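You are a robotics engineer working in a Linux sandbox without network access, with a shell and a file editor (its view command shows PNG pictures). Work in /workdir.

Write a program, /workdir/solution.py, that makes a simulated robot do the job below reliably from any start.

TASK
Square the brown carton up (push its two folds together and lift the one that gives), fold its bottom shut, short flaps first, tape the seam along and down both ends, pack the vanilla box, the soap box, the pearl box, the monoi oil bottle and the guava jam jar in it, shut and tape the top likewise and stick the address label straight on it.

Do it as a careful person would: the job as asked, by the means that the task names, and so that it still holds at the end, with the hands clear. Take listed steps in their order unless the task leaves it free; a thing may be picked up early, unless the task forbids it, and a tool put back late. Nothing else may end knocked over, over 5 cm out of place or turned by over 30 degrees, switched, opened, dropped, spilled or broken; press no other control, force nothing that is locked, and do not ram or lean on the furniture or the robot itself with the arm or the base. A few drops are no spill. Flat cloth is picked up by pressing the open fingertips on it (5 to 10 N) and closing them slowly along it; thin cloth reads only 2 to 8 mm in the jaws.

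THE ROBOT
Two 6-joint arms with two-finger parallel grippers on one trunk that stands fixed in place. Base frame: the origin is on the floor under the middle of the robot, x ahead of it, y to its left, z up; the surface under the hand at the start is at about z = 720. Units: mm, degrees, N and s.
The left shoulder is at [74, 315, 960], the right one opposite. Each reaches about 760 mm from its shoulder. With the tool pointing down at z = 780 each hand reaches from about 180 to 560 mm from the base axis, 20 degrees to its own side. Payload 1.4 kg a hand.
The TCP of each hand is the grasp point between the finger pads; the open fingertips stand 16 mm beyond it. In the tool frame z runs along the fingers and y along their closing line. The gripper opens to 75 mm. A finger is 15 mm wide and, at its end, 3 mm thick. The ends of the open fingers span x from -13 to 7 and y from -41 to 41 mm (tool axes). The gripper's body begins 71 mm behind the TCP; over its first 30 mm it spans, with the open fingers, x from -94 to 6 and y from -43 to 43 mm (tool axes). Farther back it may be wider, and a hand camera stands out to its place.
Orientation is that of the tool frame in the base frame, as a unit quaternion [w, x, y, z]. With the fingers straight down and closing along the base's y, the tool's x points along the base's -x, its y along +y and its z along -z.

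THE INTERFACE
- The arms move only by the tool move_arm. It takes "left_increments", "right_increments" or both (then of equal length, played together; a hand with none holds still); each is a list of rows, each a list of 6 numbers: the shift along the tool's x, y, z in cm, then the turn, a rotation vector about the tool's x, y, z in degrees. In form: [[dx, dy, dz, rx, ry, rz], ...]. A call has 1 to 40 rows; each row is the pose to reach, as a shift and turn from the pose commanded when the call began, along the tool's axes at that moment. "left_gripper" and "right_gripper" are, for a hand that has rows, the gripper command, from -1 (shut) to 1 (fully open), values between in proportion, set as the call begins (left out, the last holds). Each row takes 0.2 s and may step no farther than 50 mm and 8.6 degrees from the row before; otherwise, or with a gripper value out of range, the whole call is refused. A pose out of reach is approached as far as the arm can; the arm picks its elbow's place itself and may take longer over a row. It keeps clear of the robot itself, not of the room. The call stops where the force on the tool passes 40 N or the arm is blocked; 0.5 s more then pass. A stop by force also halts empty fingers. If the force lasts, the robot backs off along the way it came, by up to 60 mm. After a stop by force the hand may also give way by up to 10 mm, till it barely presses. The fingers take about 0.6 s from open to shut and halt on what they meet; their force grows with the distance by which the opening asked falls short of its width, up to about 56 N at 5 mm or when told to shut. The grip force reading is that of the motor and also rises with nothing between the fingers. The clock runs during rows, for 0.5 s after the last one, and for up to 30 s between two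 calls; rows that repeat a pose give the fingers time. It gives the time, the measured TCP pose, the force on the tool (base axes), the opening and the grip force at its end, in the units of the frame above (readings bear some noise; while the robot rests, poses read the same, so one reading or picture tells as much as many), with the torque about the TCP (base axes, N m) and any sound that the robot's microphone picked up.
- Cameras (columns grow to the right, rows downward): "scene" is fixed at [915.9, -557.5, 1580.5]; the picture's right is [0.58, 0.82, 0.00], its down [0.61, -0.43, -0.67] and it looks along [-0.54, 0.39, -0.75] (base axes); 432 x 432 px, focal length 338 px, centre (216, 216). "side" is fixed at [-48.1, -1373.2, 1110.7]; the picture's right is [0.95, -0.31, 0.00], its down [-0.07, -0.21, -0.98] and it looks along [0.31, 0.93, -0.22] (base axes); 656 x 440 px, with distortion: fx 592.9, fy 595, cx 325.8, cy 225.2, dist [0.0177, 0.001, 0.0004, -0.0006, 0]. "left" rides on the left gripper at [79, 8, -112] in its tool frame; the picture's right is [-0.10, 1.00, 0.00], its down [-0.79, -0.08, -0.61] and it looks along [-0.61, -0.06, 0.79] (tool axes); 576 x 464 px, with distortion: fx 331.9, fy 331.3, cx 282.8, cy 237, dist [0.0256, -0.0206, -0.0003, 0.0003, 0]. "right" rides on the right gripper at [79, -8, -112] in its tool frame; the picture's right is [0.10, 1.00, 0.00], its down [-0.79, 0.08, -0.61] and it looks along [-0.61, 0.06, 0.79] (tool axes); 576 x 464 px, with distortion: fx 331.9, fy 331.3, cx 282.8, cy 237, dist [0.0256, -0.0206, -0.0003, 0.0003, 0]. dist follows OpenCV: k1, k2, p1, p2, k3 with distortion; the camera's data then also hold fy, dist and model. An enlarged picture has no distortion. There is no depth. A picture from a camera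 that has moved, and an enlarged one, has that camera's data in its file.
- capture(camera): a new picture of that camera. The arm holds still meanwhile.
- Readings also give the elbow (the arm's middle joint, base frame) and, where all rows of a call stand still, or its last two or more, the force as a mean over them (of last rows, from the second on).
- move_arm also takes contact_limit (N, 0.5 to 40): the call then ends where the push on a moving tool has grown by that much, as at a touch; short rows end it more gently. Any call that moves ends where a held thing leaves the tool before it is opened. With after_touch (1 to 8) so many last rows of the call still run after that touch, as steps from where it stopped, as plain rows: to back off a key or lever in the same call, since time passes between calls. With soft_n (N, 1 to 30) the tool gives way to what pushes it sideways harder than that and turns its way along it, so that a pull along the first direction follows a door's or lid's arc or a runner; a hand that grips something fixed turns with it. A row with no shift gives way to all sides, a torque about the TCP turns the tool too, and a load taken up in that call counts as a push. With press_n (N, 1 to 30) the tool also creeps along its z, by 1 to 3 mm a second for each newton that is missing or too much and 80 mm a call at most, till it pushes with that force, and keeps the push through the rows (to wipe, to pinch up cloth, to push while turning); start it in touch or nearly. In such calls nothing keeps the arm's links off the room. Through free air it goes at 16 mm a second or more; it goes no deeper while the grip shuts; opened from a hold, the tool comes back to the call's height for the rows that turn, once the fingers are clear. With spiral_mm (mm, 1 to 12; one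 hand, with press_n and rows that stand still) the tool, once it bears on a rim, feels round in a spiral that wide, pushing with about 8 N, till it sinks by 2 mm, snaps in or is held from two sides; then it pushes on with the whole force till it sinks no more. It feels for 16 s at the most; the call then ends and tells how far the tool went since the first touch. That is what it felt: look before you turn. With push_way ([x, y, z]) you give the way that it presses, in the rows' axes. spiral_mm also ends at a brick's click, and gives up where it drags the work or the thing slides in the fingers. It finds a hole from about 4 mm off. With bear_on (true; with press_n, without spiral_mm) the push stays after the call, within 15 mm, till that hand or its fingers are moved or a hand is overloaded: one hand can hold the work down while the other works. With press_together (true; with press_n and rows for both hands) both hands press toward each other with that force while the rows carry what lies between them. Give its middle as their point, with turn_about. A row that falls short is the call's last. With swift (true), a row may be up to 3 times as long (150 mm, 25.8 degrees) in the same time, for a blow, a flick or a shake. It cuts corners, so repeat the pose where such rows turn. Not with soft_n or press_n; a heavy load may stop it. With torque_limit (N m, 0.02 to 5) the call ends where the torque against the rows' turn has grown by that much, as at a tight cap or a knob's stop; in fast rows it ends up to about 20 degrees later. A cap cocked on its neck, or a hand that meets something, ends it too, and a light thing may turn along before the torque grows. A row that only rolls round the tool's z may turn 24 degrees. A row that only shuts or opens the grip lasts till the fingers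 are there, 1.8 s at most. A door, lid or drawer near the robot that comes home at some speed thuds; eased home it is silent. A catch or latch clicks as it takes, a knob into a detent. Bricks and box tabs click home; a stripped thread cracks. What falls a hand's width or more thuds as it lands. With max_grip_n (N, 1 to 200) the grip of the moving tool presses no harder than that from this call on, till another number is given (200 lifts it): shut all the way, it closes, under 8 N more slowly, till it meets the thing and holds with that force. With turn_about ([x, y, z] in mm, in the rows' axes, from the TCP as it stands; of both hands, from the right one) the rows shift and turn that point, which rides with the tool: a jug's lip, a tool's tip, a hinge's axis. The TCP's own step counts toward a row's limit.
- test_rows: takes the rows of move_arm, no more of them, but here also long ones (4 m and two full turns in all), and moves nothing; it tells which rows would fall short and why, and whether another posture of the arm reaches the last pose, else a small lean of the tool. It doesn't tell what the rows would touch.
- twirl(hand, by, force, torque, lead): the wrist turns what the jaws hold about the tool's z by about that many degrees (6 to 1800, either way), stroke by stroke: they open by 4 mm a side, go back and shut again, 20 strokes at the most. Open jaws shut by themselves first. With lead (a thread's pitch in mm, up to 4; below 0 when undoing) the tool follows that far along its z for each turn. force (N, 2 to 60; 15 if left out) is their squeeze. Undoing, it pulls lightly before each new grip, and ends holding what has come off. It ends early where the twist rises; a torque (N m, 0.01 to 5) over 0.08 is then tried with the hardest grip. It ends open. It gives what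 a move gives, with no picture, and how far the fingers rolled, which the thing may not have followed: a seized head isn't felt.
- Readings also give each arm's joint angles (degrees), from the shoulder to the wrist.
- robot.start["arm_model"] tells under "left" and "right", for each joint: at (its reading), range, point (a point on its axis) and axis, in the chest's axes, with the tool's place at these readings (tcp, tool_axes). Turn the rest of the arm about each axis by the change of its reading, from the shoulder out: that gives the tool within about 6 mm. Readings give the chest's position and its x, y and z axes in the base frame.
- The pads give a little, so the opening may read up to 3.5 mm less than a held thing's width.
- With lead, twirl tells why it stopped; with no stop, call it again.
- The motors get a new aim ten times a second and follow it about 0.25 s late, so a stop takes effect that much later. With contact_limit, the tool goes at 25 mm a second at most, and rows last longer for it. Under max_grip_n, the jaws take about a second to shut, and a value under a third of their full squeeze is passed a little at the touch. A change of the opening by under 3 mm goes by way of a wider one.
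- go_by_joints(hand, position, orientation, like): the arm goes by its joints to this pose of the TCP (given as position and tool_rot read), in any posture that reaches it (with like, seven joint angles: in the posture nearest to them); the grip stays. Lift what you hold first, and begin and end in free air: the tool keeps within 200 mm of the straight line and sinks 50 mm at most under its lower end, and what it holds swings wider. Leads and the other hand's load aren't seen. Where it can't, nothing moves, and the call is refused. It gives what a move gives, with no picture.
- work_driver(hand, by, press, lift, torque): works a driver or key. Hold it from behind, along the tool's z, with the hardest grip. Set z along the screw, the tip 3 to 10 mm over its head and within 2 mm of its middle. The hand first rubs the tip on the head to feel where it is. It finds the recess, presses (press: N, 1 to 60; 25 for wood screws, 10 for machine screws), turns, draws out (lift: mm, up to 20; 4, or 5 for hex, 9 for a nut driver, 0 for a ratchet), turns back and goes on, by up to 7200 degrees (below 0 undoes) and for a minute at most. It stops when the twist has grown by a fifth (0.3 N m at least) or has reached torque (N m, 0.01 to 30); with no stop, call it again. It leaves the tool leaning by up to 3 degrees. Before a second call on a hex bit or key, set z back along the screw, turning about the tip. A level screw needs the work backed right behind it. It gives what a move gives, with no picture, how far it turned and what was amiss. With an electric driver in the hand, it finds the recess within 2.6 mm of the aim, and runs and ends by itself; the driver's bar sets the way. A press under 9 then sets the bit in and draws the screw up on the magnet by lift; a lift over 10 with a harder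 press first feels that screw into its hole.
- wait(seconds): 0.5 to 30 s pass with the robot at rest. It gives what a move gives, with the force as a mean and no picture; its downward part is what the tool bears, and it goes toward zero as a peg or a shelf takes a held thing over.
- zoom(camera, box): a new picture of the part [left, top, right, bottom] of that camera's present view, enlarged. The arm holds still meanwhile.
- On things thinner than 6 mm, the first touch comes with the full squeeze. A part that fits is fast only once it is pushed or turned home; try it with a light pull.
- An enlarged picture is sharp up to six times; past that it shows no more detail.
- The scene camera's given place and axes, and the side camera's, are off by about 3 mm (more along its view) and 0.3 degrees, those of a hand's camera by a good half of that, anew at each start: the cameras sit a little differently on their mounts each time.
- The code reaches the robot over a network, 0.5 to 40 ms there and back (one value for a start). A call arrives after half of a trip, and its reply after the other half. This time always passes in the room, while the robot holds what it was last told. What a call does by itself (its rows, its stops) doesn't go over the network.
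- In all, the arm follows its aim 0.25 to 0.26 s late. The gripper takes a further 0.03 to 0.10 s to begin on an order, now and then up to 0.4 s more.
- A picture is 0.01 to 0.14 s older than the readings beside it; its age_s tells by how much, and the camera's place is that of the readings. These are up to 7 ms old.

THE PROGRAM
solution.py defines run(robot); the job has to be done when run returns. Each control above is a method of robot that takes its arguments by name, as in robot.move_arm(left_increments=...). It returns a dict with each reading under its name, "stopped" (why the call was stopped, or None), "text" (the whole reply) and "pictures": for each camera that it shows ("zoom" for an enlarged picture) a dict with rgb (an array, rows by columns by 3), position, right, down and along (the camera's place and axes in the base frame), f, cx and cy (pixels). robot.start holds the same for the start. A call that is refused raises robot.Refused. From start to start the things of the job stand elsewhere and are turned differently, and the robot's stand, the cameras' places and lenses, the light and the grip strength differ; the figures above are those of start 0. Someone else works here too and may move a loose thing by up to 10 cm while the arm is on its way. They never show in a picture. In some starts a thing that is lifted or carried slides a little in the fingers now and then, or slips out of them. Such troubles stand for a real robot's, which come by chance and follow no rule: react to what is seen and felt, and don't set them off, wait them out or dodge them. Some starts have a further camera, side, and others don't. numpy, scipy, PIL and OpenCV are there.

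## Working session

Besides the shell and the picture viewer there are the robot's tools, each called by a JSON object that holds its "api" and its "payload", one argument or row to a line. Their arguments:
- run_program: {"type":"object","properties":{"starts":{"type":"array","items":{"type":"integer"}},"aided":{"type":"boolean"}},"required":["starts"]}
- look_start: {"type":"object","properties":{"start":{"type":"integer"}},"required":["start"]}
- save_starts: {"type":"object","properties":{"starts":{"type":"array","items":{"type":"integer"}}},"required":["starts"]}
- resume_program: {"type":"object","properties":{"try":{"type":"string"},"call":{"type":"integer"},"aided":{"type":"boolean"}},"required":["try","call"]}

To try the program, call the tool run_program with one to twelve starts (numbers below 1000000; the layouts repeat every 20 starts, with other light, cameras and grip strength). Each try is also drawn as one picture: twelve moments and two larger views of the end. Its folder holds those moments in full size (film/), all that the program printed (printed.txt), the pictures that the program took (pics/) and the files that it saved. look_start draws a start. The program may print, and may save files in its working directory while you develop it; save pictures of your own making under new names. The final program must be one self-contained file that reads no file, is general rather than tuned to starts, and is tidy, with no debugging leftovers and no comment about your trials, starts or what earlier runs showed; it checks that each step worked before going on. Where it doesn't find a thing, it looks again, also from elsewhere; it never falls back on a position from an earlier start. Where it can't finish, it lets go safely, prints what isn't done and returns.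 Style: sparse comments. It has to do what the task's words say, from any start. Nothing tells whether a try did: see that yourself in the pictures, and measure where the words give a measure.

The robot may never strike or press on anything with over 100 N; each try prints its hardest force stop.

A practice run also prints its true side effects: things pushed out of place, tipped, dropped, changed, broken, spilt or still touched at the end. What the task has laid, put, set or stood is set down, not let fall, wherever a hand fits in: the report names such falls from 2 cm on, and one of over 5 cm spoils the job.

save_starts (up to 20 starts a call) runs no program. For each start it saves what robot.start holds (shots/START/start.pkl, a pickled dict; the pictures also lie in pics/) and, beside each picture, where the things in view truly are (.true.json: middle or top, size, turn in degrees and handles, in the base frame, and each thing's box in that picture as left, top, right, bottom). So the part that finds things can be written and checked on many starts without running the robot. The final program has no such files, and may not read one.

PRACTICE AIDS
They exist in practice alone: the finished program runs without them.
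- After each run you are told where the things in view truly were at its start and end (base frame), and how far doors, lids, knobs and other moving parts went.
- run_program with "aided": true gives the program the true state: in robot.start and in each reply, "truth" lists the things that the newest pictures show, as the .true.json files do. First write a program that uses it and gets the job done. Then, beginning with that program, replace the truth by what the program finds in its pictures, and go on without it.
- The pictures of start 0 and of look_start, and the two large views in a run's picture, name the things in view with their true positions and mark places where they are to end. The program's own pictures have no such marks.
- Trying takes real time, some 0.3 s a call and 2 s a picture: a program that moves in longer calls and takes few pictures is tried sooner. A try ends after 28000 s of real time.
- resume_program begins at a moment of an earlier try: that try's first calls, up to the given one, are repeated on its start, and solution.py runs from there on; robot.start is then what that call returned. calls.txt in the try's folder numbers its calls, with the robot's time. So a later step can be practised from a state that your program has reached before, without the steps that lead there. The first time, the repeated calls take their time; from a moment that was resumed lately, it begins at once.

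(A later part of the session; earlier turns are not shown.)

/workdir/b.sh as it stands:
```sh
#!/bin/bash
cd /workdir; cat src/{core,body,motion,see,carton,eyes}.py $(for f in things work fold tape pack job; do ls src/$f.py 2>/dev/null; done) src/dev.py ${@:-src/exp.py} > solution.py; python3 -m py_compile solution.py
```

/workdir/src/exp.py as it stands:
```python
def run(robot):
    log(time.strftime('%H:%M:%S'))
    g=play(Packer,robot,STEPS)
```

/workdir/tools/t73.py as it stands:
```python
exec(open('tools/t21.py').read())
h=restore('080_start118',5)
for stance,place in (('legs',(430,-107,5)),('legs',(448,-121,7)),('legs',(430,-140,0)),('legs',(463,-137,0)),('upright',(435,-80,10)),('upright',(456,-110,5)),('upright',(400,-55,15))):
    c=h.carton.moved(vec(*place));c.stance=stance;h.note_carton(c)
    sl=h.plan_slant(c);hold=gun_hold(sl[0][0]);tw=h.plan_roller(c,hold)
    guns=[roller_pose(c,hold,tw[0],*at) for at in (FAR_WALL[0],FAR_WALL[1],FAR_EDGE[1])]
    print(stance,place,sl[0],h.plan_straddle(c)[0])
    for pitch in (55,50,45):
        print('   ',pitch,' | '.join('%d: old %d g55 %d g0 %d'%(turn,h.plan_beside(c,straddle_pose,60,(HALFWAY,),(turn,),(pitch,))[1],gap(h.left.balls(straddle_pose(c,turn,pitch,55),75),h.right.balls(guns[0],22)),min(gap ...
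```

```bash
cd /workdir && cat src/motion.py
```

```text
# Moving

FRICTION = vec(0.18, 0.55, 0.58, 0.55, 0.55, 0.3)
STIFFNESS = vec(80, 80, 80, 10, 10, 10) * np.pi / 180
BACKLASH = 0.08
MOST_LEAD = 93
ROWS = 40
BODY = (((25, 0, 828), (138, 426, 30)), ((0, 0, 1200), (40, 40, 400)),
        ((60, 300, 920), (50, 50, 70)), ((60, -300, 920), (50, 50, 70)))
NOTHING = np.zeros((0, 4))


def each(value, side):
    return value[side] if isinstance(value, dict) else value


def true_pose(side, q, lag, cal):
    """cal: six joint offsets, the shift and tilt of the arm's base, and the shift and turn of the camera on its mount."""
    p, R, _ = forward(side, q + cal[:6] - BACKLASH * lag)
    tilt = rx(cal[9]) @ ry(cal[10])
    return (p - base(side)) @ tilt.T + base(side) + cal[6:9], tilt @ R


def home_pose(side, swing):
    turn = rz(SIGN[side] * swing)
    return base(side) + turn @ vec(175, 180 * SIGN[side], 50), turn @ down(-25 * SIGN[side], 10)


class Arm:
    """One arm: its calibration, what it was last told and where it truly is."""

    def __init__(self, side, reply):
        self.side = side
        self.cal = np.zeros(17)
        self.lag = np.zeros(6)
        self.bias = np.zeros(6)
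        self.thing = self.load = self.push = self.hold = None
        self.held, self.gripped, self.unsure = NOTHING, 0.0, False
        self.read(reply)
        self.told = pose_of(reply, side)
        self.aim = self.pose

    def read(self, reply):
        self.q = joints(self.side, *pose_of(reply, self.side))[0]
        self.angles = list(reply[self.side + "_joint angles"])
        self.width = reply[self.side + "_gripper_width"]
        self.force = np.array(reply[self.side + "_wrist_force"])

    @property
    def pose(self):
        return true_pose(self.side, self.q, self.lag, self.cal)

    @property
    def miss(self):
        return self.pose[0] - self.aim[0]

    @property
    def laden(self):
        """Whether its load bends the arm so much that its camera is off."""
        return self.load is not None and self.load[0][2] > 2

    def joints(self, p, R):
        tilt = rx(self.cal[9]) @ ry(self.cal[10])
        q, spare = joints(self.side, (p - base(self.side) - self.cal[6:9]) @ tilt + base(self.side), tilt.T @ R)
        return q - self.cal[:6], spare

    def motor(self, p, R):
        return self.joints(p, R)[0]

    def margin(self, p, R):
        """The least distance from a limit, in degrees; negative out of reach."""
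        q, spare = self.joints(p, R)
        return np.minimum(spare / 2, np.minimum(q - LIMITS[:, 0], LIMITS[:, 1] - q).min(-1))

    def balls(self, pose=None, width=None, held=NOTHING):
        p, R = pose or self.pose
        hand = np.vstack([hand_balls(self.width if width is None else width), self.held, held])
        return np.concatenate([link_balls(self.side, joints(self.side, p, R)[0]), placed(hand, p, R)], -2)

    def give(self, q, R, *loads):
        """How far the soft joints must be led to bear a load or to push; each is (force, point of the tool)."""
        J, lead = jacobian(self.side, q), np.zeros(6)
        for force, point in filter(None, loads):
            lead += (J[:3].T @ force * 180 / np.pi + J[3:].T @ np.cross(R @ point, force)) / 1000 / STIFFNESS
        return lead

    def lead(self, pose, *loads):
        """How far the command lies beyond the pose; the robot takes too long a lead for a blocked arm."""
        q = self.motor(*pose)
        return np.linalg.norm(jacobian(self.side, q)[:3] @ self.give(q, pose[1], *loads))

    def order(self, p, R):
        q = self.motor(p, R)
        self.lag = np.clip(self.lag + (q - self.motor(*self.aim)) / 0.2, -1, 1)
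        self.aim = (p, R)
        give = self.give(q, R, self.load, self.push) * MOST_LEAD / max(self.lead(self.aim, self.load, self.push), MOST_LEAD)
        q = q + (FRICTION + BACKLASH) * self.lag + self.bias + give
        return forward(self.side, np.clip(q, LIMITS[:, 0] + 0.3, LIMITS[:, 1] - 0.3))[:2]


class Mover:
    """Moves the arms to true poses and keeps them clear of what is known to stand about."""

    def __init__(self, robot):
        self.robot = robot
        self.arm = {side: Arm(side, robot.start) for side in SIGN}
        self.left, self.right = self.arm["left"], self.arm["right"]
        self.blocks = {"robot": [(vec(*centre), np.eye(3), vec(*half)) for centre, half in BODY]}
        self.homes = {side: home_pose(side, 0) for side in SIGN}
        self.dice = np.random.default_rng(0)
        self.heard = ""

    def take(self, reply):
        for arm in self.arm.values():
            arm.read(reply)
        self.heard += "".join(re.findall(r"heard:(.*)", reply["text"]))
        return reply

    def wait(self, seconds):
        self.take(self.robot.wait(seconds=seconds))

    def in_steps(self, orders):
        """The commanded poses, with more between them where a row would be too long."""
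        poses = {side: [self.arm[side].told] + path for side, path in orders.items()}
        fine = {side: [] for side in poses}
        for k in range(min(map(len, orders.values()))):
            n = int(np.ceil(max(max(d / 48, a / 8.3, 1) for d, a in (apart(p[k], p[k + 1]) for p in poses.values()))))
            for side, p in poses.items():
                fine[side] += [between(p[k], p[k + 1], (i + 1) / n) for i in range(n)]
        return fine

    def increments(self, orders):
        steps = {side: [relative(self.arm[side].told, pose) for pose in path[:ROWS]] for side, path in orders.items()}
        return {side + "_increments": [np.r_[p / 10, rotvec(R)].tolist() for p, R in rows] for side, rows in steps.items()}

    def leave_out_short(self, orders):
        """Replaces each row that would fall short by the one before it."""
        text = self.robot.test_rows(**self.increments(orders))["text"]
        for side, rows in re.findall(r"(left|right) hand would fall short: row ([\d, ]+)", text):
            for k in map(int, rows.replace(",", " ").split()):
                orders[side][k - 1] = orders[side][k - 2] if k > 1 else self.arm[side].told

    def after_stop(self, reply, moving, going_on):
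        """A stop makes the measured pose the commanded one, for both arms."""
        for side, arm in self.arm.items():
            arm.told = pose_of(reply, side)
        for side, arm in self.arm.items():
            if side not in moving and arm.push:
                self.send({side: [arm.order(*arm.aim)]}, {}, {})
            elif not going_on:
                arm.aim, arm.bias = arm.pose, np.zeros(6)

    def send(self, orders, grip, options):
        """Plays commanded poses; False if the robot stopped short of their end."""
        goals, cuts = {side: path[-1] for side, path in orders.items()}, 0
        options = dict(options, **{side + "_gripper": float(np.clip(width / 37.5 - 1, -1, 1)) for side, width in grip.items()})
        while all(orders.values()) and cuts < 5:
            orders = self.in_steps(orders)
            reply = self.take(self.robot.move_arm(**self.increments(orders), **options))
            ended = re.search(r"(?:stopped in|as far as the arm can:) row (\d+)", reply["text"])
            done, stop = int(ended.group(1)) if ended else ROWS, reply["stopped"] or ""
            short = dict(re.findall(r"(left|right) hand out of reach.*?short by ([\d.]+) mm", reply["text"]))
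            for side, path in orders.items():
                arm = self.arm[side]
                before, last = ([arm.told] + path[:done])[-2:]
                arm.told = between(last, before, min(float(short.get(side, 0)) / max(apart(last, before)[0], 0.1), 1))
                arm.unsure |= side in short
            if stop:
                self.after_stop(reply, orders, "held thing left" in stop)
            for arm in (self.arm[side] for side in orders):
                if len(arm.held) and arm.width < arm.gripped - 6:
                    arm.aim = arm.pose
                    raise Slipped("a thing has slipped out of the %s hand" % arm.side)
            if stop and "held thing left" not in stop:
                return False
            orders = {side: path[min(done, len(path)) - bool(stop):] for side, path in orders.items()}
            cuts += bool(short or stop)
            if short and all(orders.values()):
                self.leave_out_short(orders)
        lost = [self.arm[side] for side, goal in goals.items() if apart(self.arm[side].told, goal)[0] > 10]
        for arm in lost:
            arm.aim, arm.bias = arm.pose, np.zeros(6)
        return not lost

    def resume_track(self, arm):
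        """After a row that fell short, only a move by the joints tells what the arm is commanded to."""
        pose = forward(arm.side, arm.q)[:2]
        x, y, z, w = Rotation.from_matrix(pose[1]).as_quat()
        try:
            self.take(self.robot.go_by_joints(hand=arm.side, position=pose[0].tolist(), orientation=[w, x, y, z], like=arm.angles))
            arm.told, arm.aim, arm.unsure = pose, arm.pose, False
        except self.robot.Refused:
            pass

    def move(self, left=None, right=None, speed=150, turn=35, grip=None, hold=0, **options):
        """Takes the tools through their waypoints, in step with each other."""
        paths = {side: [self.arm[side].aim] + (path if isinstance(path, list) else [path])
                 for side, path in (("left", left), ("right", right)) if path is not None}
        longest = max(map(len, paths.values()))
        paths = {side: path + path[-1:] * (longest - len(path)) for side, path in paths.items()}
        times = np.cumsum([0] + [max(max(d / speed, a / turn, 1e-4) for d, a in (apart(p[k], p[k + 1]) for p in paths.values()))
                                 for k in range(longest - 1)])
        orders = {side: [] for side in paths}
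        for t in np.linspace(0, times[-1], int(np.ceil(times[-1] / 0.2)) + 1)[1:]:
            k = min(np.searchsorted(times, t - 1e-9), longest - 1) - 1
            for side, path in paths.items():
                pose = between(path[k], path[k + 1], (t - times[k]) / (times[k + 1] - times[k]))
                orders[side].append(self.arm[side].order(*pose))
        return self.send({side: rows + rows[-1:] * hold for side, rows in orders.items()}, grip or {}, options)

    def go(self, side, path, width=None, **options):
        return self.move(**{side: path}, grip=None if width is None else {side: width}, **options)

    def grip(self, side, width, force=200):
        self.send({side: [self.arm[side].told] * 4}, {side: width}, {"max_grip_n": force})
        self.arm[side].gripped = self.arm[side].width
        return self.arm[side].width

    def settle(self, *sides, tol=1.5):
        """Takes out what is left between the aim and the pose reached; for free air only."""
        for _ in range(2):
            todo = {}
            for side in sides:
                arm = self.arm[side]
                d, a = apart(arm.pose, arm.aim)
                q, spare = arm.joints(*arm.aim)
                # At full stretch, a small miss of the tool is a large one of the joints
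                if (d > tol or a > tol / 2) and spare > 5:
                    miss = q + BACKLASH * arm.lag - arm.q
                    arm.bias = (arm.bias + miss) * 6 / max(abs(arm.bias + miss).max(), 6)
                    arm.lag = np.where(abs(miss) > 0.1, np.sign(miss), arm.lag)
                    todo[side] = arm.aim
            if todo:
                self.move(**todo)

    def relax(self, *sides):
        for side in sides or SIGN:
            self.arm[side].push = None

    def clearance(self, balls, skip=(), also=()):
        """For each pose, an arm's gap to the table, to the things about and to its own upper part."""
        own, balls = gap(balls[..., 1:6:2, :], balls[..., 19:, :]), balls[..., 6:, :]
        body = balls[..., :13 + len(PALM), :] if "table" in skip else balls
        return np.min([own, (body[..., 2] - body[..., 3]).min(-1) - TABLE, self.distance(balls, skip, also)], 0)

    def distance(self, balls, skip=(), also=()):
        return block_gap(balls, [block for name, blocks in self.blocks.items() if name not in skip for block in blocks] + list(also))

    def room(self, paths, width=0, skip=("carton", "table"), alone=False, also=(), held=NOTHING):
        """How well the poses suit, in mm: the least of reach, clearance and the gap between the arms."""
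        poses = {side: stack(path) for side, path in paths.items()}
        least = min(2.5 * self.arm[side].margin(*pose).min() for side, pose in poses.items())
        if least < -10:
            return least - 30
        balls = {side: self.arm[side].balls(pose, each(width, side), held if side == list(paths)[-1] else NOTHING) for side, pose in poses.items()}
        for some in balls.values():
            least = min(least, self.clearance(some, skip, also).min())
        if not alone:
            pair = [balls[side] if side in balls else self.arm[side].balls() for side in SIGN]
            least = min(least, gap(*pair).min() - 30)
        return least

    def room_to_push(self, side, pose, push):
        """The robot refuses a command that comes near its body, and the command for a push lies well beyond the pose."""
        arm = self.arm[side]
        q = arm.motor(*pose)
        commands = forward(side, q + np.linspace(0, 1, 5)[:, None] * arm.give(q, pose[1], push))[:2]
        return min(block_gap(arm.balls(commands, 0)[:, 6:], self.blocks["robot"]).min() + 3, (MOST_LEAD + 26 - arm.lead(pose, push)) / 2)

    def choose(self, score, *ranges, enough=12, cost=None):
        """The best of all combinations, and its room: room counts up to enough, less the cost.

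        A score may yield several rooms, the quick ones first; the least counts. Options early in their ranges cost less.
        """
        cost = cost or (lambda *option: 0.4 * sum(list(values).index(value) for values, value in zip(ranges, option)))
        best, chosen = -np.inf, None
        for option in sorted(itertools.product(*ranges), key=lambda option: cost(*option)):
            price, room = cost(*option), np.inf
            if enough - price <= best:
                break
            rooms = score(*option)
            for part in [rooms] if np.isscalar(rooms) else rooms:
                room = min(room, part)
                if room - price <= best:
                    break
            else:
                best, chosen = min(room, enough) - price, (option, room)
        return chosen

    def way(self, side, goal, width, skip):
        """Poses of a free way to the goal, straight in the joints between up to two turning points."""
        arm, other = self.arm[side], self.arm[OTHER[side]].balls()
        a, b = joints(side, *arm.aim)[0], joints(side, *goal)[0]

        def sample(vias, n=7):
            nodes = np.vstack([a, vias, b])
            return np.vstack([np.linspace(nodes[k], nodes[k + 1], n + 1)[1:] for k in range(3)])

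        def cost(vias):
            q = np.vstack([a, sample(vias)])
            p, R, _ = forward(side, q)
            balls = arm.balls((p, R), width)
            free = np.minimum(self.clearance(balls, skip), gap(balls[:, ::2], other[::2]) - 35)
            steps = np.linalg.norm(np.diff(p, axis=0), axis=1) + 1.5 * np.linalg.norm(np.diff(q, axis=0), axis=1)
            run = np.r_[0, np.cumsum(steps)]
            need = np.minimum(32, np.minimum(free[0] + 0.15 * run, free[-1] + 0.15 * (run[-1] - run)))
            short = np.maximum(need - free, 0).max() + np.maximum(3 - arm.margin(p, R)[1:-1], 0).max()
            return 40 * short + run[-1] + 3 * max(steps.max() - 90, 0), short

        def raised(pose, up):
            lean = leaning(heading(pose[0] - base(side)), up / 8)
            return joints(side, pose[0] + up * Z, lean @ pose[1])[0]

        best = np.array([a + (b - a) / 3, b + (a - b) / 3])
        value, short = cost(best)
        if short > 1:
            tries = [np.array([raised(arm.aim, u), raised(goal, v)]) for u in (10, 70, 140, 220) for v in (10, 70, 140, 220)]
            for k in range(240):
                if k >= len(tries) and short < 1 and k > 40:
                    break
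                vias = tries[k] if k < len(tries) else best + self.dice.normal(size=(2, 6)) * self.dice.choice([4, 10, 22])
                vias = np.clip(vias, LIMITS[:, 0] + 6, LIMITS[:, 1] - 12)
                found = cost(vias)
                if found[0] < value:
                    best, (value, short) = vias, found
        return list(zip(*forward(side, sample(best))[:2]))[:-1] + [goal]

    def travel(self, side, goal, width=None, skip=(), speed=230, turn=45):
        arm = self.arm[side]
        arm.push, arm.bias = None, np.zeros(6)
        for attempt in range(4):
            if arm.unsure:
                self.resume_track(arm)
            if not self.go(side, self.way(side, goal, max(arm.width, width or 0), skip), width, speed=speed, turn=turn):
                self.go(side, shifted(arm.aim, vec(-15, 25 * SIGN[side], 25)))
            elif attempt or np.linalg.norm(arm.miss) < 16:
                return
            else:
                arm.unsure = True
        raise Trouble("the %s arm found no free way" % side)

    def arrive(self, goals, width=None):
        """Brings one hand or both to their goals, with the other arm out of the way."""
        def clear(side):
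            return gap(self.arm[side].balls(goals[side], each(width, side)), self.arm[OTHER[side]].balls())

        order = sorted(goals, key=clear, reverse=True)
        if clear(order[0]) < 90 and not self.arm[OTHER[order[0]]].push:
            self.home(OTHER[order[0]])
        for side in order:
            self.travel(side, goals[side], each(width, side))

    def home(self, *sides):
        for side in sorted(sides or SIGN, key=lambda s: -self.arm[s].aim[0][1] * SIGN[s]):
            if apart(self.arm[side].aim, self.homes[side])[0] > 20:
                self.travel(side, self.homes[side])
```

```bash
cd /workdir && cat src/work.py; cat src/job.py
```

```text
# Keeping track of the carton and the things

FOUND = 0.33
STATIONS = ((340, 0, 0), (330, -55, 28), (330, 45, 20), (430, -25, -10), (300, 40, -10), (380, -30, 38), (260, -80, 10))
SKIN = np.array(list(itertools.product(np.linspace(-1, 1, 9), (0,), np.linspace(-1, 1, 4))))


def offset(a, b, period=360):
    """How far two places are apart, a degree counting as 2 mm."""
    return max(np.linalg.norm((a - b)[:2]), 2 * abs(wrap(a[2] - b[2], period)) if period else 0)


def hover(pose):
    """A pose above a grasp from which the hand's camera sees the thing."""
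    return shifted(backed(pose, 55), 50 * Z)


class Bench(Looker):
    def __init__(self, robot):
        super().__init__(robot)
        self.carton = self.edge = self.gun_rest = None
        self.places, self.gun_fell = {}, False

    def note_carton(self, carton):
        self.carton = carton
        self.blocks["carton"] = [carton.bulk()]

    def note(self, name, place):
        for form in forms(name):
            self.places.pop(form, None)
            self.blocks.pop(form, None)
        self.places[name] = place
        self.blocks[name] = KINDS[name].blocks(place)

    def free(self, carton):
        """How far the carton is from the other things and, with a little overhang, from the table's edge."""
        points = np.vstack([centre + (SKIN * half) @ R.T for centre, R, half in carton.blocks()])
        foot = points[points[:, 2] < TABLE + 12, 0].min() - self.edge
        return min(self.distance(np.column_stack([points, np.full(len(points), 3)]), ("carton",)), foot + 40)

    def match_carton(self, views, guesses, loose):
        """The carton in these views, or None; the first guess is the likeliest."""
        def fit(start, *reaches):
            return fit_carton(views, start, (0.2, 0.2, 0.2) if start.walls < 5 else loose, reaches)

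        def best():
            return max(fits, key=lambda found: support(views, found[0]))

        fits = [fit(guesses[0], 16, 9, 5, 3)]
        if fits[0][1] < 0.75:
            fits += [fit(rough_carton(views, guess, (130, 130, 36)), 12, 7, 5, 3) for guess in guesses]
        if best()[0].walls > 5 and (max(loose) > 10 or (best()[1] < 0.75 and max(loose) > 1)):
            fits.append(fit(scan_angles(views, best()[0], 180 if max(loose) > 10 or guesses[0].shutting else 30), 7, 5, 3))
        carton, share, doubt = best()
        return carton if share > (0.6 if offset(carton.place, guesses[0].place) < 12 else 0.72) and doubt < 1.5 else None

    def see_carton(self, *hands, loose=(1.5, 6, 4), others=(), just_seen=False):
        """Finds the carton anew, if need be from elsewhere; tells how far it was from where it was thought to be."""
        guess = self.carton
        middle = guess.bulk()[0]
        views = [self.zoom(middle, 290)] + [self.shoot(side) for side in hands if not self.arm[side].laden]
        carton, went = self.match_carton(views, [guess, *others], loose), 0
        if carton is None and just_seen and support(views, guess, within=5) >= 0:
            return 0
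        for turn in (0, 35, -35):
            if carton is None:
                views = [self.look(side, middle, 430, turn, 10) for side, arm in self.arm.items() if not len(arm.held)]
                self.home()
                carton, went = self.match_carton([self.zoom(middle, 350)] + views, [guess, *others], loose), 100
        if carton is None:
            raise Trouble("the carton is not to be found")
        self.note_carton(carton)
        return max(offset(carton.place, guess.place), went)

    def approach(self, plan, width=0, **options):
        """Takes the hands to the poses that the plan gives first, till the carton is still where the plan had it."""
        for attempt in range(5):
            goals, choice = plan()
            self.arrive(goals, width)
            if self.see_carton(*goals, just_seen=attempt > 0, **options) < 18:
                return choice
        raise Trouble("the carton does not stay in its place")

    def search(self, side, names, around, span, views):
        """Notes where these things are, and looks from elsewhere for those that the views don't show."""
        stations = [(dx, turn) for turn in (0, 40, -40) for dx in (-0.45, 0.45)]
        names = list(names)
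        while True:
            for name in list(names):
                finds = {form: find(views, form, around, (*span, 180)) for form in (forms(name) if name in self.places else [name])}
                form = max(finds, key=lambda form: finds[form][1])
                place, quality = finds[form]
                twins = [n for n in self.places if n != name and n in self.blocks and offset(self.places[n], place, 0) < 28]
                if quality > FOUND and not twins:
                    self.note(form, place)
                    names.remove(name)
            if not names:
                return
            if not stations:
                raise Trouble("not to be found: " + ", ".join(names))
            dx, turn = stations.pop(0)
            views = views[-1:] + [self.look(side, vec(around[0] + dx * span[0], around[1], TABLE + 30), 380, turn, 0)]

    def see_thing(self, side, name):
        """Looks for a thing from where the hand is, then from elsewhere; True if it was about where it was thought to be."""
        arm, guess, period = self.arm[side], self.places[name], KINDS[name].period
        aim, width, view = arm.aim, arm.width, self.shoot(side)
        place, quality = find([view], name, guess, (21, 21, 16))
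        if quality < FOUND + 0.1:
            self.search(side, [name], guess, (150, 150), [view, self.zoom(vec(*guess[:2], TABLE + 30), 220)])
            if name not in self.places or offset(self.places[name], guess, period) > 20:
                return False
            if offset(self.places[name], place, period) > 10:
                place = self.places[name]
            self.arrive({side: aim}, width)
        self.note(name, vec(*place[:2], guess[2] + (period and wrap(place[2] - guess[2], period))))
        return offset(place, guess, period) < 30

    def pick(self, side, name, grasp, opening, width, force):
        """Tries to take hold of a thing, by the grasp for its place, and to lift it a little."""
        arm, kind = self.arm[side], KINDS[name]
        self.arrive({side: hover(grasp(self.places[name]))}, opening)
        if not self.see_thing(side, name):
            return False
        place = self.places[name]
        pose = grasp(place)
        self.go(side, [shifted(pose, 70 * Z), shifted(pose, 25 * Z)], speed=100)
        self.settle(side)
        self.go(side, pose, speed=50)
        if np.linalg.norm(arm.miss) < 16:
            self.settle(side)
        arm.hold = relative(arm.pose, standing(place + wrap(heading(arm.pose[1][:, 1]) - place[2], 90) * Z))
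        if abs(self.grip(side, 0, force) - width + 1.5) > 5:
            self.grip(side, opening)
            self.go(side, [shifted(pose, 70 * Z), hover(pose)])
            return False
        arm.thing, arm.load, arm.held = name, (kind.weight * Z, arm.hold[0] + arm.hold[1] @ kind.middle), kind.balls(arm.hold)
        del self.blocks[name]
        self.go(side, shifted(pose, 40 * Z), speed=60)
        self.go(side, shifted(pose, 100 * Z), speed=100)
        twisted = arm.width > arm.gripped + 3
        if twisted:
            self.put(side, name, place, opening)
        return not twisted

    def find_dropped(self, side, name):
        arm = self.arm[side]
        p, R = arm.pose
        under = (p + R @ arm.hold[0]) * [1, 1, 0]
        self.relax(side)
        self.let_go(side, 60)
        self.go(side, shifted(arm.aim, 50 * Z))
        self.blocks[name] = [(under + TABLE * Z, np.eye(3), vec(1, 1, 0) * KINDS[name].size[0] / 2 + 70 * Z)]
        views = [self.look(side, under + (TABLE + 30) * Z, 380), self.zoom(under + (TABLE + 30) * Z, 320)]
        self.search(side, [name], under, (250, 250), views)

    def let_go(self, side, opening):
        self.grip(side, opening)
        self.arm[side].load, self.arm[side].held = None, NOTHING

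    def lower(self, side, pose):
        """Sets down what the hand holds, from just above this pose; False if it is held up on the way."""
        arm = self.arm[side]
        self.settle(side)
        load, arm.load = arm.load, None
        self.go(side, shifted(pose, -1.5 * Z), speed=35, hold=1)
        arm.load = load
        return arm.pose[0][2] < pose[0][2] + 10

    def put(self, side, name, place, opening):
        pose = carrying(self.arm[side].hold, *standing(place))
        self.arrive({side: shifted(pose, 100 * Z)})
        self.go(side, shifted(pose, 20 * Z), speed=100)
        self.lower(side, pose)
        self.let_go(side, opening)
        self.note(name, place)
        self.go(side, [shifted(pose, 70 * Z), hover(pose)], speed=100)

    def calibrate_arms(self):
        """Looks at the flat carton from several sides with each hand, which shows how far the readings are off."""
        for _ in range(3):
            middle = self.carton.floor(0, -85, 10)
            self.scene_error = np.zeros(6)
            views = [self.zoom(middle, 290)]
            for side, s in SIGN.items():
                views += [self.look(side, middle + 70 * s * Y * (turn < 0), far, s * turn, pitch) for far, turn, pitch in STATIONS]
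                self.home(side)
            moved = self.see_carton()
            sightings = [(view, (view.p, view.R), locate_camera(view, self.carton)) for view in views]
            sightings = [sighting for sighting in sightings if sighting[2] is not None]
            if moved < 18 and all(sum(view.name == side for view, _, _ in sightings) >= 4 for side in SIGN):
                cal, self.scene_error, carton = calibrate(sightings, self.carton)
                self.note_carton(carton)
                for side, arm in self.arm.items():
                    q = arm.motor(*arm.aim)
                    arm.cal = cal[side]
                    arm.aim = true_pose(side, q, 0, arm.cal)
                return [view for view, _, _ in sightings]
        raise Trouble("the hands' cameras do not show the carton clearly")

    def survey(self):
        self.blocks["unknown"] = [(vec(500, 0, TABLE + 40), np.eye(3), vec(400, 700, 42))]
        wholes = [self.masked(self.scene)]
        self.home()
        wholes.insert(0, self.zoom(vec(450, 0, TABLE), 3000))
        self.edge = table_edge(wholes)
        self.note_carton(rough_carton(wholes, Carton((self.edge + 170, 70, 0)), (110, 220, 36)))
        foot = vec(self.edge + 390, self.carton.floor(0, -60, 0)[1], 0)
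        self.blocks["poster"] = poster_blocks(foot - 25 * X)
        self.see_carton()
        views = self.calibrate_arms()
        self.edge = table_edge(wholes + views, self.carton.bulk())
        self.blocks["poster"] = poster_blocks(poster_foot(views, foot))
        for side, names, across in (("left", ["label", "guava jam jar", "monoi oil bottle", "soap box", "pearl box"], 370),
                                    ("right", ["tape gun", "vanilla box"], -400)):
            around = vec(self.edge + 210, foot[1] + across, 0)
            views = [self.look(side, around + vec(dx, 0, TABLE + 30), 400, 0, -5) for dx in (-100, 70)]
            self.home(side)
            self.search(side, names, around, (220, 260), [self.zoom(around + (TABLE + 30) * Z, 300)] + views)
        del self.blocks["unknown"]
        self.gun_rest = self.places["tape gun"]


STAGES = (
    ("squaring the carton", ("survey", "square")),
    ("folding its bottom shut", ("stand_up", "fold_short")),
    ("taping the bottom", ("seal",)),
    ("packing", ("turn_over", "pack_all")),
    ("shutting the top", ("to_short", "fold_short")),
    ("taping the top", ("seal",)),
    ("labelling", ("to_label", "label")),
)


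def run(robot):
    packer = Packer(robot)
    for k, (_, steps) in enumerate(STAGES):
        try:
            for step in steps:
                getattr(packer, step)()
        except Exception as trouble:
            print("Stopped: %s. Not done: %s." % (trouble, ", ".join(what for what, _ in STAGES[k:])))
            try:
                packer.give_up()
            except (Trouble, robot.Refused) as more:
                print("The hands are not clear: %s." % more)
            return
    print("The parcel is packed, taped and labelled.")
```

```bash
cd /workdir && cp -r src src_bak_1535 && ./b.sh && (time python3 tools/t73.py) 2>&1 | tail -35; cat tools/t72.py; cat tools/t21.py; cat tools/t20.py
```

```text
legs (430, -107, 5) (34,) (0, 55)
    55 15: old -43 g55 24 g0 20 | 0: old 21 g55 43 g0 42 | -10: old 19 g55 68 g0 65 | -20: old 8 g55 93 g0 90 | -30: old -1 g55 118 g0 113
    50 15: old -49 g55 35 g0 23 | 0: old 13 g55 49 g0 43 | -10: old 19 g55 70 g0 63 | -20: old 11 g55 92 g0 85 | -30: old 2 g55 111 g0 104
    45 15: old -55 g55 48 g0 29 | 0: old 6 g55 52 g0 47 | -10: old 11 g55 68 g0 64 | -20: old 15 g55 84 g0 83 | -30: old 7 g55 101 g0 96
legs (448, -121, 7) (22,) (0, 55)
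    55 15: old -73 g55 13 g0 -2 | 0: old 21 g55 29 g0 23 | -10: old 17 g55 53 g0 48 | -20: old 6 g55 78 g0 74 | -30: old -4 g55 90 g0 84
    50 15: old -78 g55 24 g0 7 | 0: old 6 g55 27 g0 26 | -10: old 19 g55 49 g0 48 | -20: old 9 g55 72 g0 71 | -30: old 0 g55 92 g0 84
    45 15: old -83 g55 36 g0 19 | 0: old -37 g55 32 g0 29 | -10: old 11 g55 47 g0 48 | -20: old 13 g55 67 g0 68 | -30: old 5 g55 86 g0 85
legs (430, -140, 0) (34,) (0, 55)
    55 15: old -54 g55 20 g0 18 | 0: old 21 g55 34 g0 37 | -10: old 12 g55 58 g0 59 | -20: old 1 g55 83 g0 82 | -30: old -8 g55 108 g0 105
    50 15: old -62 g55 30 g0 21 | 0: old 13 g55 39 g0 38 | -10: old 14 g55 60 g0 57 | -20: old 4 g55 82 g0 78 | -30: old -3 g55 101 g0 98
    45 15: old -70 g55 43 g0 31 | 0: old 5 g55 45 g0 41 | -10: old 11 g55 59 g0 57 | -20: old 9 g55 75 g0 75 | -30: old 2 g55 91 g0 92
legs (463, -137, 0) (22,) (0, 55)
    55 15: old -58 g55 36 g0 17 | 0: old 16 g55 55 g0 48 | -10: old 5 g55 80 g0 73 | -20: old -4 g55 103 g0 98 | -30: old -14 g55 117 g0 113
    50 15: old -68 g55 49 g0 29 | 0: old 13 g55 54 g0 51 | -10: old 8 g55 75 g0 72 | -20: old 0 g55 95 g0 95 | -30: old -8 g55 113 g0 104
    45 15: old -78 g55 63 g0 42 | 0: old -33 g55 54 g0 56 | -10: old 11 g55 70 g0 74 | -20: old 4 g55 88 g0 93 | -30: old -2 g55 105 g0 96
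upright (435, -80, 10) (28,) (-20, 45)
    55 15: old 14 g55 38 g0 38 | 0: old 1 g55 51 g0 50 | -10: old -3 g55 67 g0 68 | -20: old 0 g55 88 g0 88 | -30: old 3 g55 111 g0 108
    50 15: old 7 g55 41 g0 39 | 0: old 10 g55 53 g0 51 | -10: old 3 g55 67 g0 64 | -20: old 6 g55 85 g0 82 | -30: old 6 g55 105 g0 100
    45 15: old 0 g55 48 g0 41 | 0: old 8 g55 58 g0 52 | -10: old 13 g55 69 g0 63 | -20: old 16 g55 85 g0 78 | -30: old 9 g55 98 g0 92
upright (456, -110, 5) (22,) (0, 55)
    55 15: old 14 g55 37 g0 38 | 0: old 22 g55 51 g0 51 | -10: old 12 g55 70 g0 69 | -20: old 2 g55 92 g0 90 | -30: old -7 g55 115 g0 108
    50 15: old 7 g55 41 g0 37 | 0: old 15 g55 53 g0 50 | -10: old 13 g55 70 g0 66 | -20: old 4 g55 89 g0 85 | -30: old -3 g55 108 g0 99
    45 15: old 0 g55 48 g0 40 | 0: old 8 g55 59 g0 51 | -10: old 13 g55 72 g0 65 | -20: old 7 g55 85 g0 81 | -30: old 0 g55 98 g0 91
upright (400, -55, 15) (28,) (15, 45)
    55 15: old -10 g55 34 g0 34 | 0: old -56 g55 52 g0 55 | -10: old -68 g55 66 g0 67 | -20: old -67 g55 87 g0 86 | -30: old -58 g55 109 g0 108
    50 15: old -4 g55 42 g0 41 | 0: old -47 g55 57 g0 56 | -10: old -60 g55 68 g0 67 | -20: old -61 g55 84 g0 84 | -30: old -52 g55 103 g0 100
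    45 15: old 0 g55 50 g0 46 | 0: old -36 g55 61 g0 60 | -10: old -37 g55 70 g0 69 | -20: old -36 g55 83 g0 81 | -30: old -35 g55 98 g0 92

real	0m2.157s
user	0m2.169s
sys	0m0.201s
exec(open('tools/t21.py').read())
h=restore('080_start118',5)
print(h.carton.place,h.edge)
for place in (h.carton.place,(448,-121,7),(440,-110,5),(460,-135,10),(430,-140,0)):
    c=h.carton.moved(vec(*place));h.note_carton(c)
    sl=h.plan_slant(c);hold=gun_hold(sl[0][0]);tw=h.plan_roller(c,hold);st=h.plan_straddle(c)
    print(place,'slant',sl,'tw',tw,'straddle',st)
    guns=[roller_pose(c,hold,tw[0],*at) for at in (OVER_END,FAR_WALL[0])]
    for nm,p in (('watch',watch_pose(c,-15,15)),('s55',straddle_pose(c,*st[0],55)),('s0',straddle_pose(c,*st[0],0))):
        print('  ',nm,why(h,{'left':[p]},75),'gap',[int(gap(h.left.balls(p,75),h.right.balls(q,22))) for q in guns])
import sys;sys.argv=sys.argv[:1];__name__='x';exec(open('tools/t20.py').read())
g=setup(0)
def show(side,path):
    for p in path:
        q,sp=g.arm[side].joints(*p);print(side[0],I(p[0]),'q',I(q),'spare %.0f'%sp,'m %.0f'%g.arm[side].margin(*p))
def part(i,nh=0):
    for n,k in(('upper',6),('fore',7),('wrist',4),('motor',2),('palm',len(PALM)-1),('cam',1),('finger',2*len(FINGER))):
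        if i<k:return n+str(i)
        i-=k
    return 'held'
def why(s,paths,width=0,skip=("carton","table"),alone=False,also=(),held=NOTHING):
    out=[]
    for side,path in paths.items():
        P=stack(path);m=s.arm[side].margin(*P);k=m.argmin();q,sp=s.arm[side].joints(*path[k]);out.append((2.5*m[k],'reach %s#%d q%s sp%d'%(side[0],k,I(q),sp)))
        B=s.arm[side].balls(P,each(width,side),held if side==list(paths)[-1] else NOTHING)
        named=[(n,b) for n,bs in s.blocks.items() if n not in skip for b in bs]+[('also%d'%i,b) for i,b in enumerate(also)]
        for n,b in named:
            d=block_gap(B[:,6:,None,:],[b]);k,i=np.unravel_index(d.argmin(),d.shape);out.append((d.min(),'%s %s#%d %s'%(n,side[0],k,part(i+6))))
        d=B[:,6:19+len(PALM),2]-B[:,6:19+len(PALM),3]-TABLE;out.append((d.min(),'table'))
    return ' | '.join('%d %s'%o for o in sorted(out)[:3])
def restore(run,k):
    import types
    sys.modules['sol']=M=types.ModuleType('sol')
    for n in ('Arm','Carton','View'):setattr(M,n,globals()[n])
    st,now,T=load('/workdir/runs/%s/ck%02d.pkz'%(run,k));h=setup(int(run.split('start')[1])%20);h.__dict__.update(st);h.T=T
    for s,a in h.arm.items():h.robot.pose[s]=a.told
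    return h
"""offline feasibility: t20.py layouts [verbose]"""
exec(open('tools/common.py').read());exec(open('tools/fake.py').read())
import traceback
KN=pickle.load(open('tools/known.pkl','rb')) if os.path.exists('tools/known.pkl') else {}
V=len(sys.argv)>2
gapes=lambda *a:True
class G(Packer):
    def take(s,r):
        Packer.take(s,r)
        for a in s.arm.values():a.q=a.motor(*a.aim)+BACKLASH*a.lag
        return r
    def see_carton(s,*a,**k): s.note_carton(s.carton);return 0
    def see_thing(s,*a): return True
    def see_gun(s,*a): return 1
    def taped(s): s.home();return True
    def shoot(s,*a): pass
    def label(s): s.lay_label(*s.take_label());s.press_label(np.r_[s.carton.top(15,40,0)[:2],0])
    def zoom(s,*a): pass
    def grip(s,side,w,f=200):
        s.robot.hold[side]=s.expect if w==0 else 0;s.expect=3
        return Packer.grip(s,side,w,f)
    def pick(s,side,name,plan,opening,width,force): s.expect=width;return Packer.pick(s,side,name,plan,opening,width,force)
    def drag(s,place,lift): s.out.append('drag'+I(place)+':%d'%s.plan_drag(place)[1]);Packer.drag(s,place,lift)
    def slide_flat(s,*a): s.out.append('slide'+I(a));Packer.slide_flat(s,*a)
    def restage(s,*a): Packer.restage(s,*a);s.out.append('restage '+a[1][:4]+I(s.places[a[1]]));return True
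    def choose(s,*a,**k):
        s.depth+=1;r=Packer.choose(s,*a,**k);s.depth-=1
        if s.depth==0 and (V or r[1]<5) and not any(f.name in('short_room','slot_room','tape_room','plan_turn') for f in traceback.extract_stack()):
            t='%s%s:%d'%(traceback.extract_stack()[-2].name.replace('plan_',''),'('+','.join(x[0] if isinstance(x,str) else str(x).replace(' ','') if isinstance(x,tuple) else '%d'%x for x in r[0])+')',r[1])
            if t not in s.out and (V or traceback.extract_stack()[-3].name not in('short_room','slot_room','<lambda>','<genexpr>','make_room')):s.out.append(t)
        return r
    def move(s,left=None,right=None,**k):
        r=Packer.move(s,left,right,**k)
        for n,p in(('left',left),('right',right)):
            if p is not None:
                m=s.arm[n].margin(*stack(p if isinstance(p,list) else [p])).min()
                if m<0:s.out.append('REACH %s %s %d'%([f.name for f in traceback.extract_stack() if f.name not in('go','move')][-1],n[0],m))
        who=[f.name for f in traceback.extract_stack() if f.name not in('go','move')][-1]
        for n,p in(('left',left),('right',right)):
            if p is not None:
                d=block_gap(s.arm[n].balls(s.arm[n].told)[6:],s.blocks['robot'])
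                if d<2:s.out.append('BODY %s %s %d'%(who,n[0],d))
        g=gap(s.left.balls(s.left.told),s.right.balls(s.right.told))
        if g<25:s.out.append('CGAP %s %d'%(who,g))
        g=gap(s.left.balls(s.left.aim),s.right.balls(s.right.aim))
        if g<33:s.out.append('GAP %s %d'%([f.name for f in traceback.extract_stack() if f.name not in('go','move')][-1],g))
        return r
def I(v): return ','.join('%d'%round(x) for x in np.ravel(v))
def setup(n):
    g=G(Fake(n));g.depth=0;g.expect=3;g.out=[];T=truth(n);v=g.masked(g.scene)
    g.edge=table_edge([v]);g.note_carton(Carton(flat(T)))
    k=KN.get(n,{})
    g.blocks['poster']=k.get('poster') or poster_blocks(poster_foot([v],vec(g.edge+390,g.carton.floor(0,-60,0)[1],0)))
    for name in list(KINDS)[:7]:
        p=k.get(name,trueplace(T,name))
        if p is None:
            p,q=find([v],name,vec(g.edge+210,g.carton.floor(0,-60,0)[1]+(370 if name not in('tape gun','vanilla box') else -400),0),(220,260,180));g.out.append('?'+name[:4]+I(p)+' %.2f'%q)
        g.note(name,p)
    g.gun_rest=g.places["tape gun"];g.home();return g
if __name__=='__main__':
  for n in eval(sys.argv[1]):
    g=setup(n);t0=time.time();print('#',n,'edge %d'%g.edge,I(g.carton.place),*g.out)
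    for st in STEPS[1:]:
        g.out=[];t=time.time()
        try: getattr(g,st)()
        except Trouble as e: print('  ',st,'TROUBLE',e,*g.out);break
        if V or g.out or time.time()-t>20: print('  ',st,I(g.carton.place),'cpu%d'%(time.time()-t),*g.out)
    print('   t%d calls %d cpu %d'%(g.robot.t,g.robot.n,time.time()-t0),flush=True)
```

```bash
cd /workdir && ls runs/083_start218; grep -n -i "short\|heard" runs/083_start218/calls.txt | cut -c1-260 | head -50
```

```text
calls.txt
film
film.png
pics
printed.txt
solution.py
```

```bash
cd /workdir && grep -n "def slide" -A32 src/fold.py | sed -n 1,80p; cat tools/t71.py; cat tools/t74.py; ls runs/083_start212/pics | wc -l
```

```text
101:    def slide_flat(self, a, b):
102-        """Slides the flat carton along the table under the fingertips of both hands."""
103-        def poses(carton, up):
104-            return {side: tip(carton.floor(-10, across, 11 + up), down(carton.yaw - 15 * SIGN[side], 25), CORNER)
105-                    for side, across in (("left", 50), ("right", -210))}
106-
107-        self.approach(lambda: (poses(self.carton, 80), None))
108-        self.move(**poses(self.carton, 0), speed=60)
109-        for arm in self.arm.values():
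110-            arm.push = -8 * Z, TIP
111-        self.move(**poses(self.carton, 0), hold=1)
112-        self.note_carton(slid(self.carton, a, b))
113-        for arm in self.arm.values():
114-            arm.push = rz(self.carton.yaw) @ unit(vec(a, b, 0)) * 4 - 8 * Z, TIP
115-        self.move(**poses(self.carton, 0), speed=40, hold=1)
116-        self.relax()
117-        self.move(**poses(self.carton, 80))
118-        self.see_carton()
119-
120-    def make_room(self):
121-        """Slides the flat carton to where the hands can get at both of its folds."""
122-        def score(a, b):
123-            carton = slid(self.carton, a, b)
124-            yield self.free(carton) + 8
125-            yield self.plan_squaring(carton)[1]
126-
127-        for _ in range(2):
128-            if self.carton.walls < 5 and self.plan_squaring(self.carton)[1] < 6:
129-                by, _ = self.choose(score, (0, -30, -60, 25), (0, -25, 25, -50, 50), cost=lambda a, b: 0.04 * np.hypot(a, b))
130-                if any(by):
131-                    self.slide_flat(*by)
132-
133-    def raise_walls(self, squeeze):
--
265:    def slide(self, suits, *ranges):
266-        """Moves a carton whose flaps are down."""
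267-        before = self.carton
268-        self.turn_carton(SLIDES[before.stance], lambda carton: suits(before.moved(carton.place)), *ranges)
269-        self.note_carton(before.moved(self.carton.place))
270-        self.see_carton(loose=(1, 1, 1) if before.flaps[0].min() > 80 else (4, 6, 4))
271-
272-    def stand_up(self):
273-        """Stands the carton on its top flaps, bottom up."""
274-        for _ in range(3):
275-            before = self.carton
276-            self.turn_carton(FLIP, self.short_room, self.edge_range(390, 100), (0, 30, -30, 60, -60), (0, 10, -10))
277-            self.see_carton(loose=(8, 8, 4), others=[before])
278-            if self.carton.stance == "legs":
279-                return
280-        raise Trouble("the carton does not stand on its end")
281-
282-    def edge_range(self, best, inset):
283-        """Distances from the robot at which the carton may stand, the better ones first."""
284-        return sorted(np.arange(max(self.edge + inset, 310), max(self.edge + 240, 470), 20), key=lambda x: abs(x - best))
285-
286-    def flap_room(self, carton, side, short, option):
287-        k, panels = flap_of(carton, side, short), carton.blocks()
288-        path = [flap_pose(carton, side, short, option, angle) for angle in ((50, 90, 120, 145) if short else (50, 90))]
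289-        path += [flap_pose(carton, side, short, option, 0, reach, 25) for reach in (-8, 70)]
290-        return self.room({side: path}, alone=True, also=[panels[4 + (k + 1) % 4], panels[4 + (k + 3) % 4]] if short else ())
291-
292-    def plan_flaps(self, carton, short):
293-        """For each hand how it is best held to fold its flap, and the room that leaves."""
294-        ranges = ((0, 10, 20), (0, 20), (0, -20, 20)) if short else ((0, 12, -12), (0, 10), (0, -30))
295-        plans = {side: self.choose(lambda *option: self.flap_room(carton, side, short, option), *ranges,
296-                                   cost=lambda lean, turn, along: 0.1 * (abs(lean) + turn + abs(along))) for side in SIGN}
297-        return {side: plan[0] for side, plan in plans.items()}, min(plan[1] for plan in plans.values())
import sys,cv2,glob,numpy as np
exec(open('/workdir/tools/common.py').read())
ims=[]
for n in sys.argv[4:]:
    f=glob.glob('/workdir/runs/%s/pics/%03d_*.png'%(sys.argv[1],int(n)))[0];im=cv2.imread(f);cv2.putText(im,n,(4,26),0,.9,(0,255,255),2);ims.append(im)
montage(ims,int(sys.argv[2]),int(sys.argv[3]))
# tape check pictures of final runs: the right-hand look and the zoom after it, for each taped()
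exec(open('/workdir/tools/common.py').read())
def pic(f):
    d=json.load(open(f[:-3]+'json'));d['rgb']=cv2.imread(f)[:,:,::-1];return View(d,'scene' if 'zoom' in f else 'right')
ims=[]
for p in sys.argv[1:]:
  for d in sorted(glob.glob('/workdir/runs/%s*'%p)):
    F=sorted(glob.glob(d+'/pics/*.png'));N=[f.split('_')[-1][:-4] for f in F]
    for i in range(30,len(F)-2):
        if N[i:i+3]==['zoom','right','zoom'] and int(F[i+2].split('/')[-1][:3])-int(F[i+1].split('/')[-1][:3])==1 and int(F[i+1].split('/')[-1][:3])-int(F[i].split('/')[-1][:3])>1:
            a,b=pic(F[i+1]),pic(F[i+2])
            A=cv2.resize(a.rgb[:300,110:470,::-1],(240,200),interpolation=cv2.INTER_AREA);h,w=b.rgb.shape[:2];B=cv2.resize(b.rgb[:,(w-h)//2:(w+h)//2,::-1],(200,200),interpolation=cv2.INTER_AREA)
            im=np.hstack([A,B]);im=np.uint8(255*(im/255.)**.8);cv2.putText(im,d[-3:]+' '+F[i+1].split('/')[-1][:3],(4,192),0,.6,(0,255,255),2);ims.append(im)
montage(ims,4,440)
260
```

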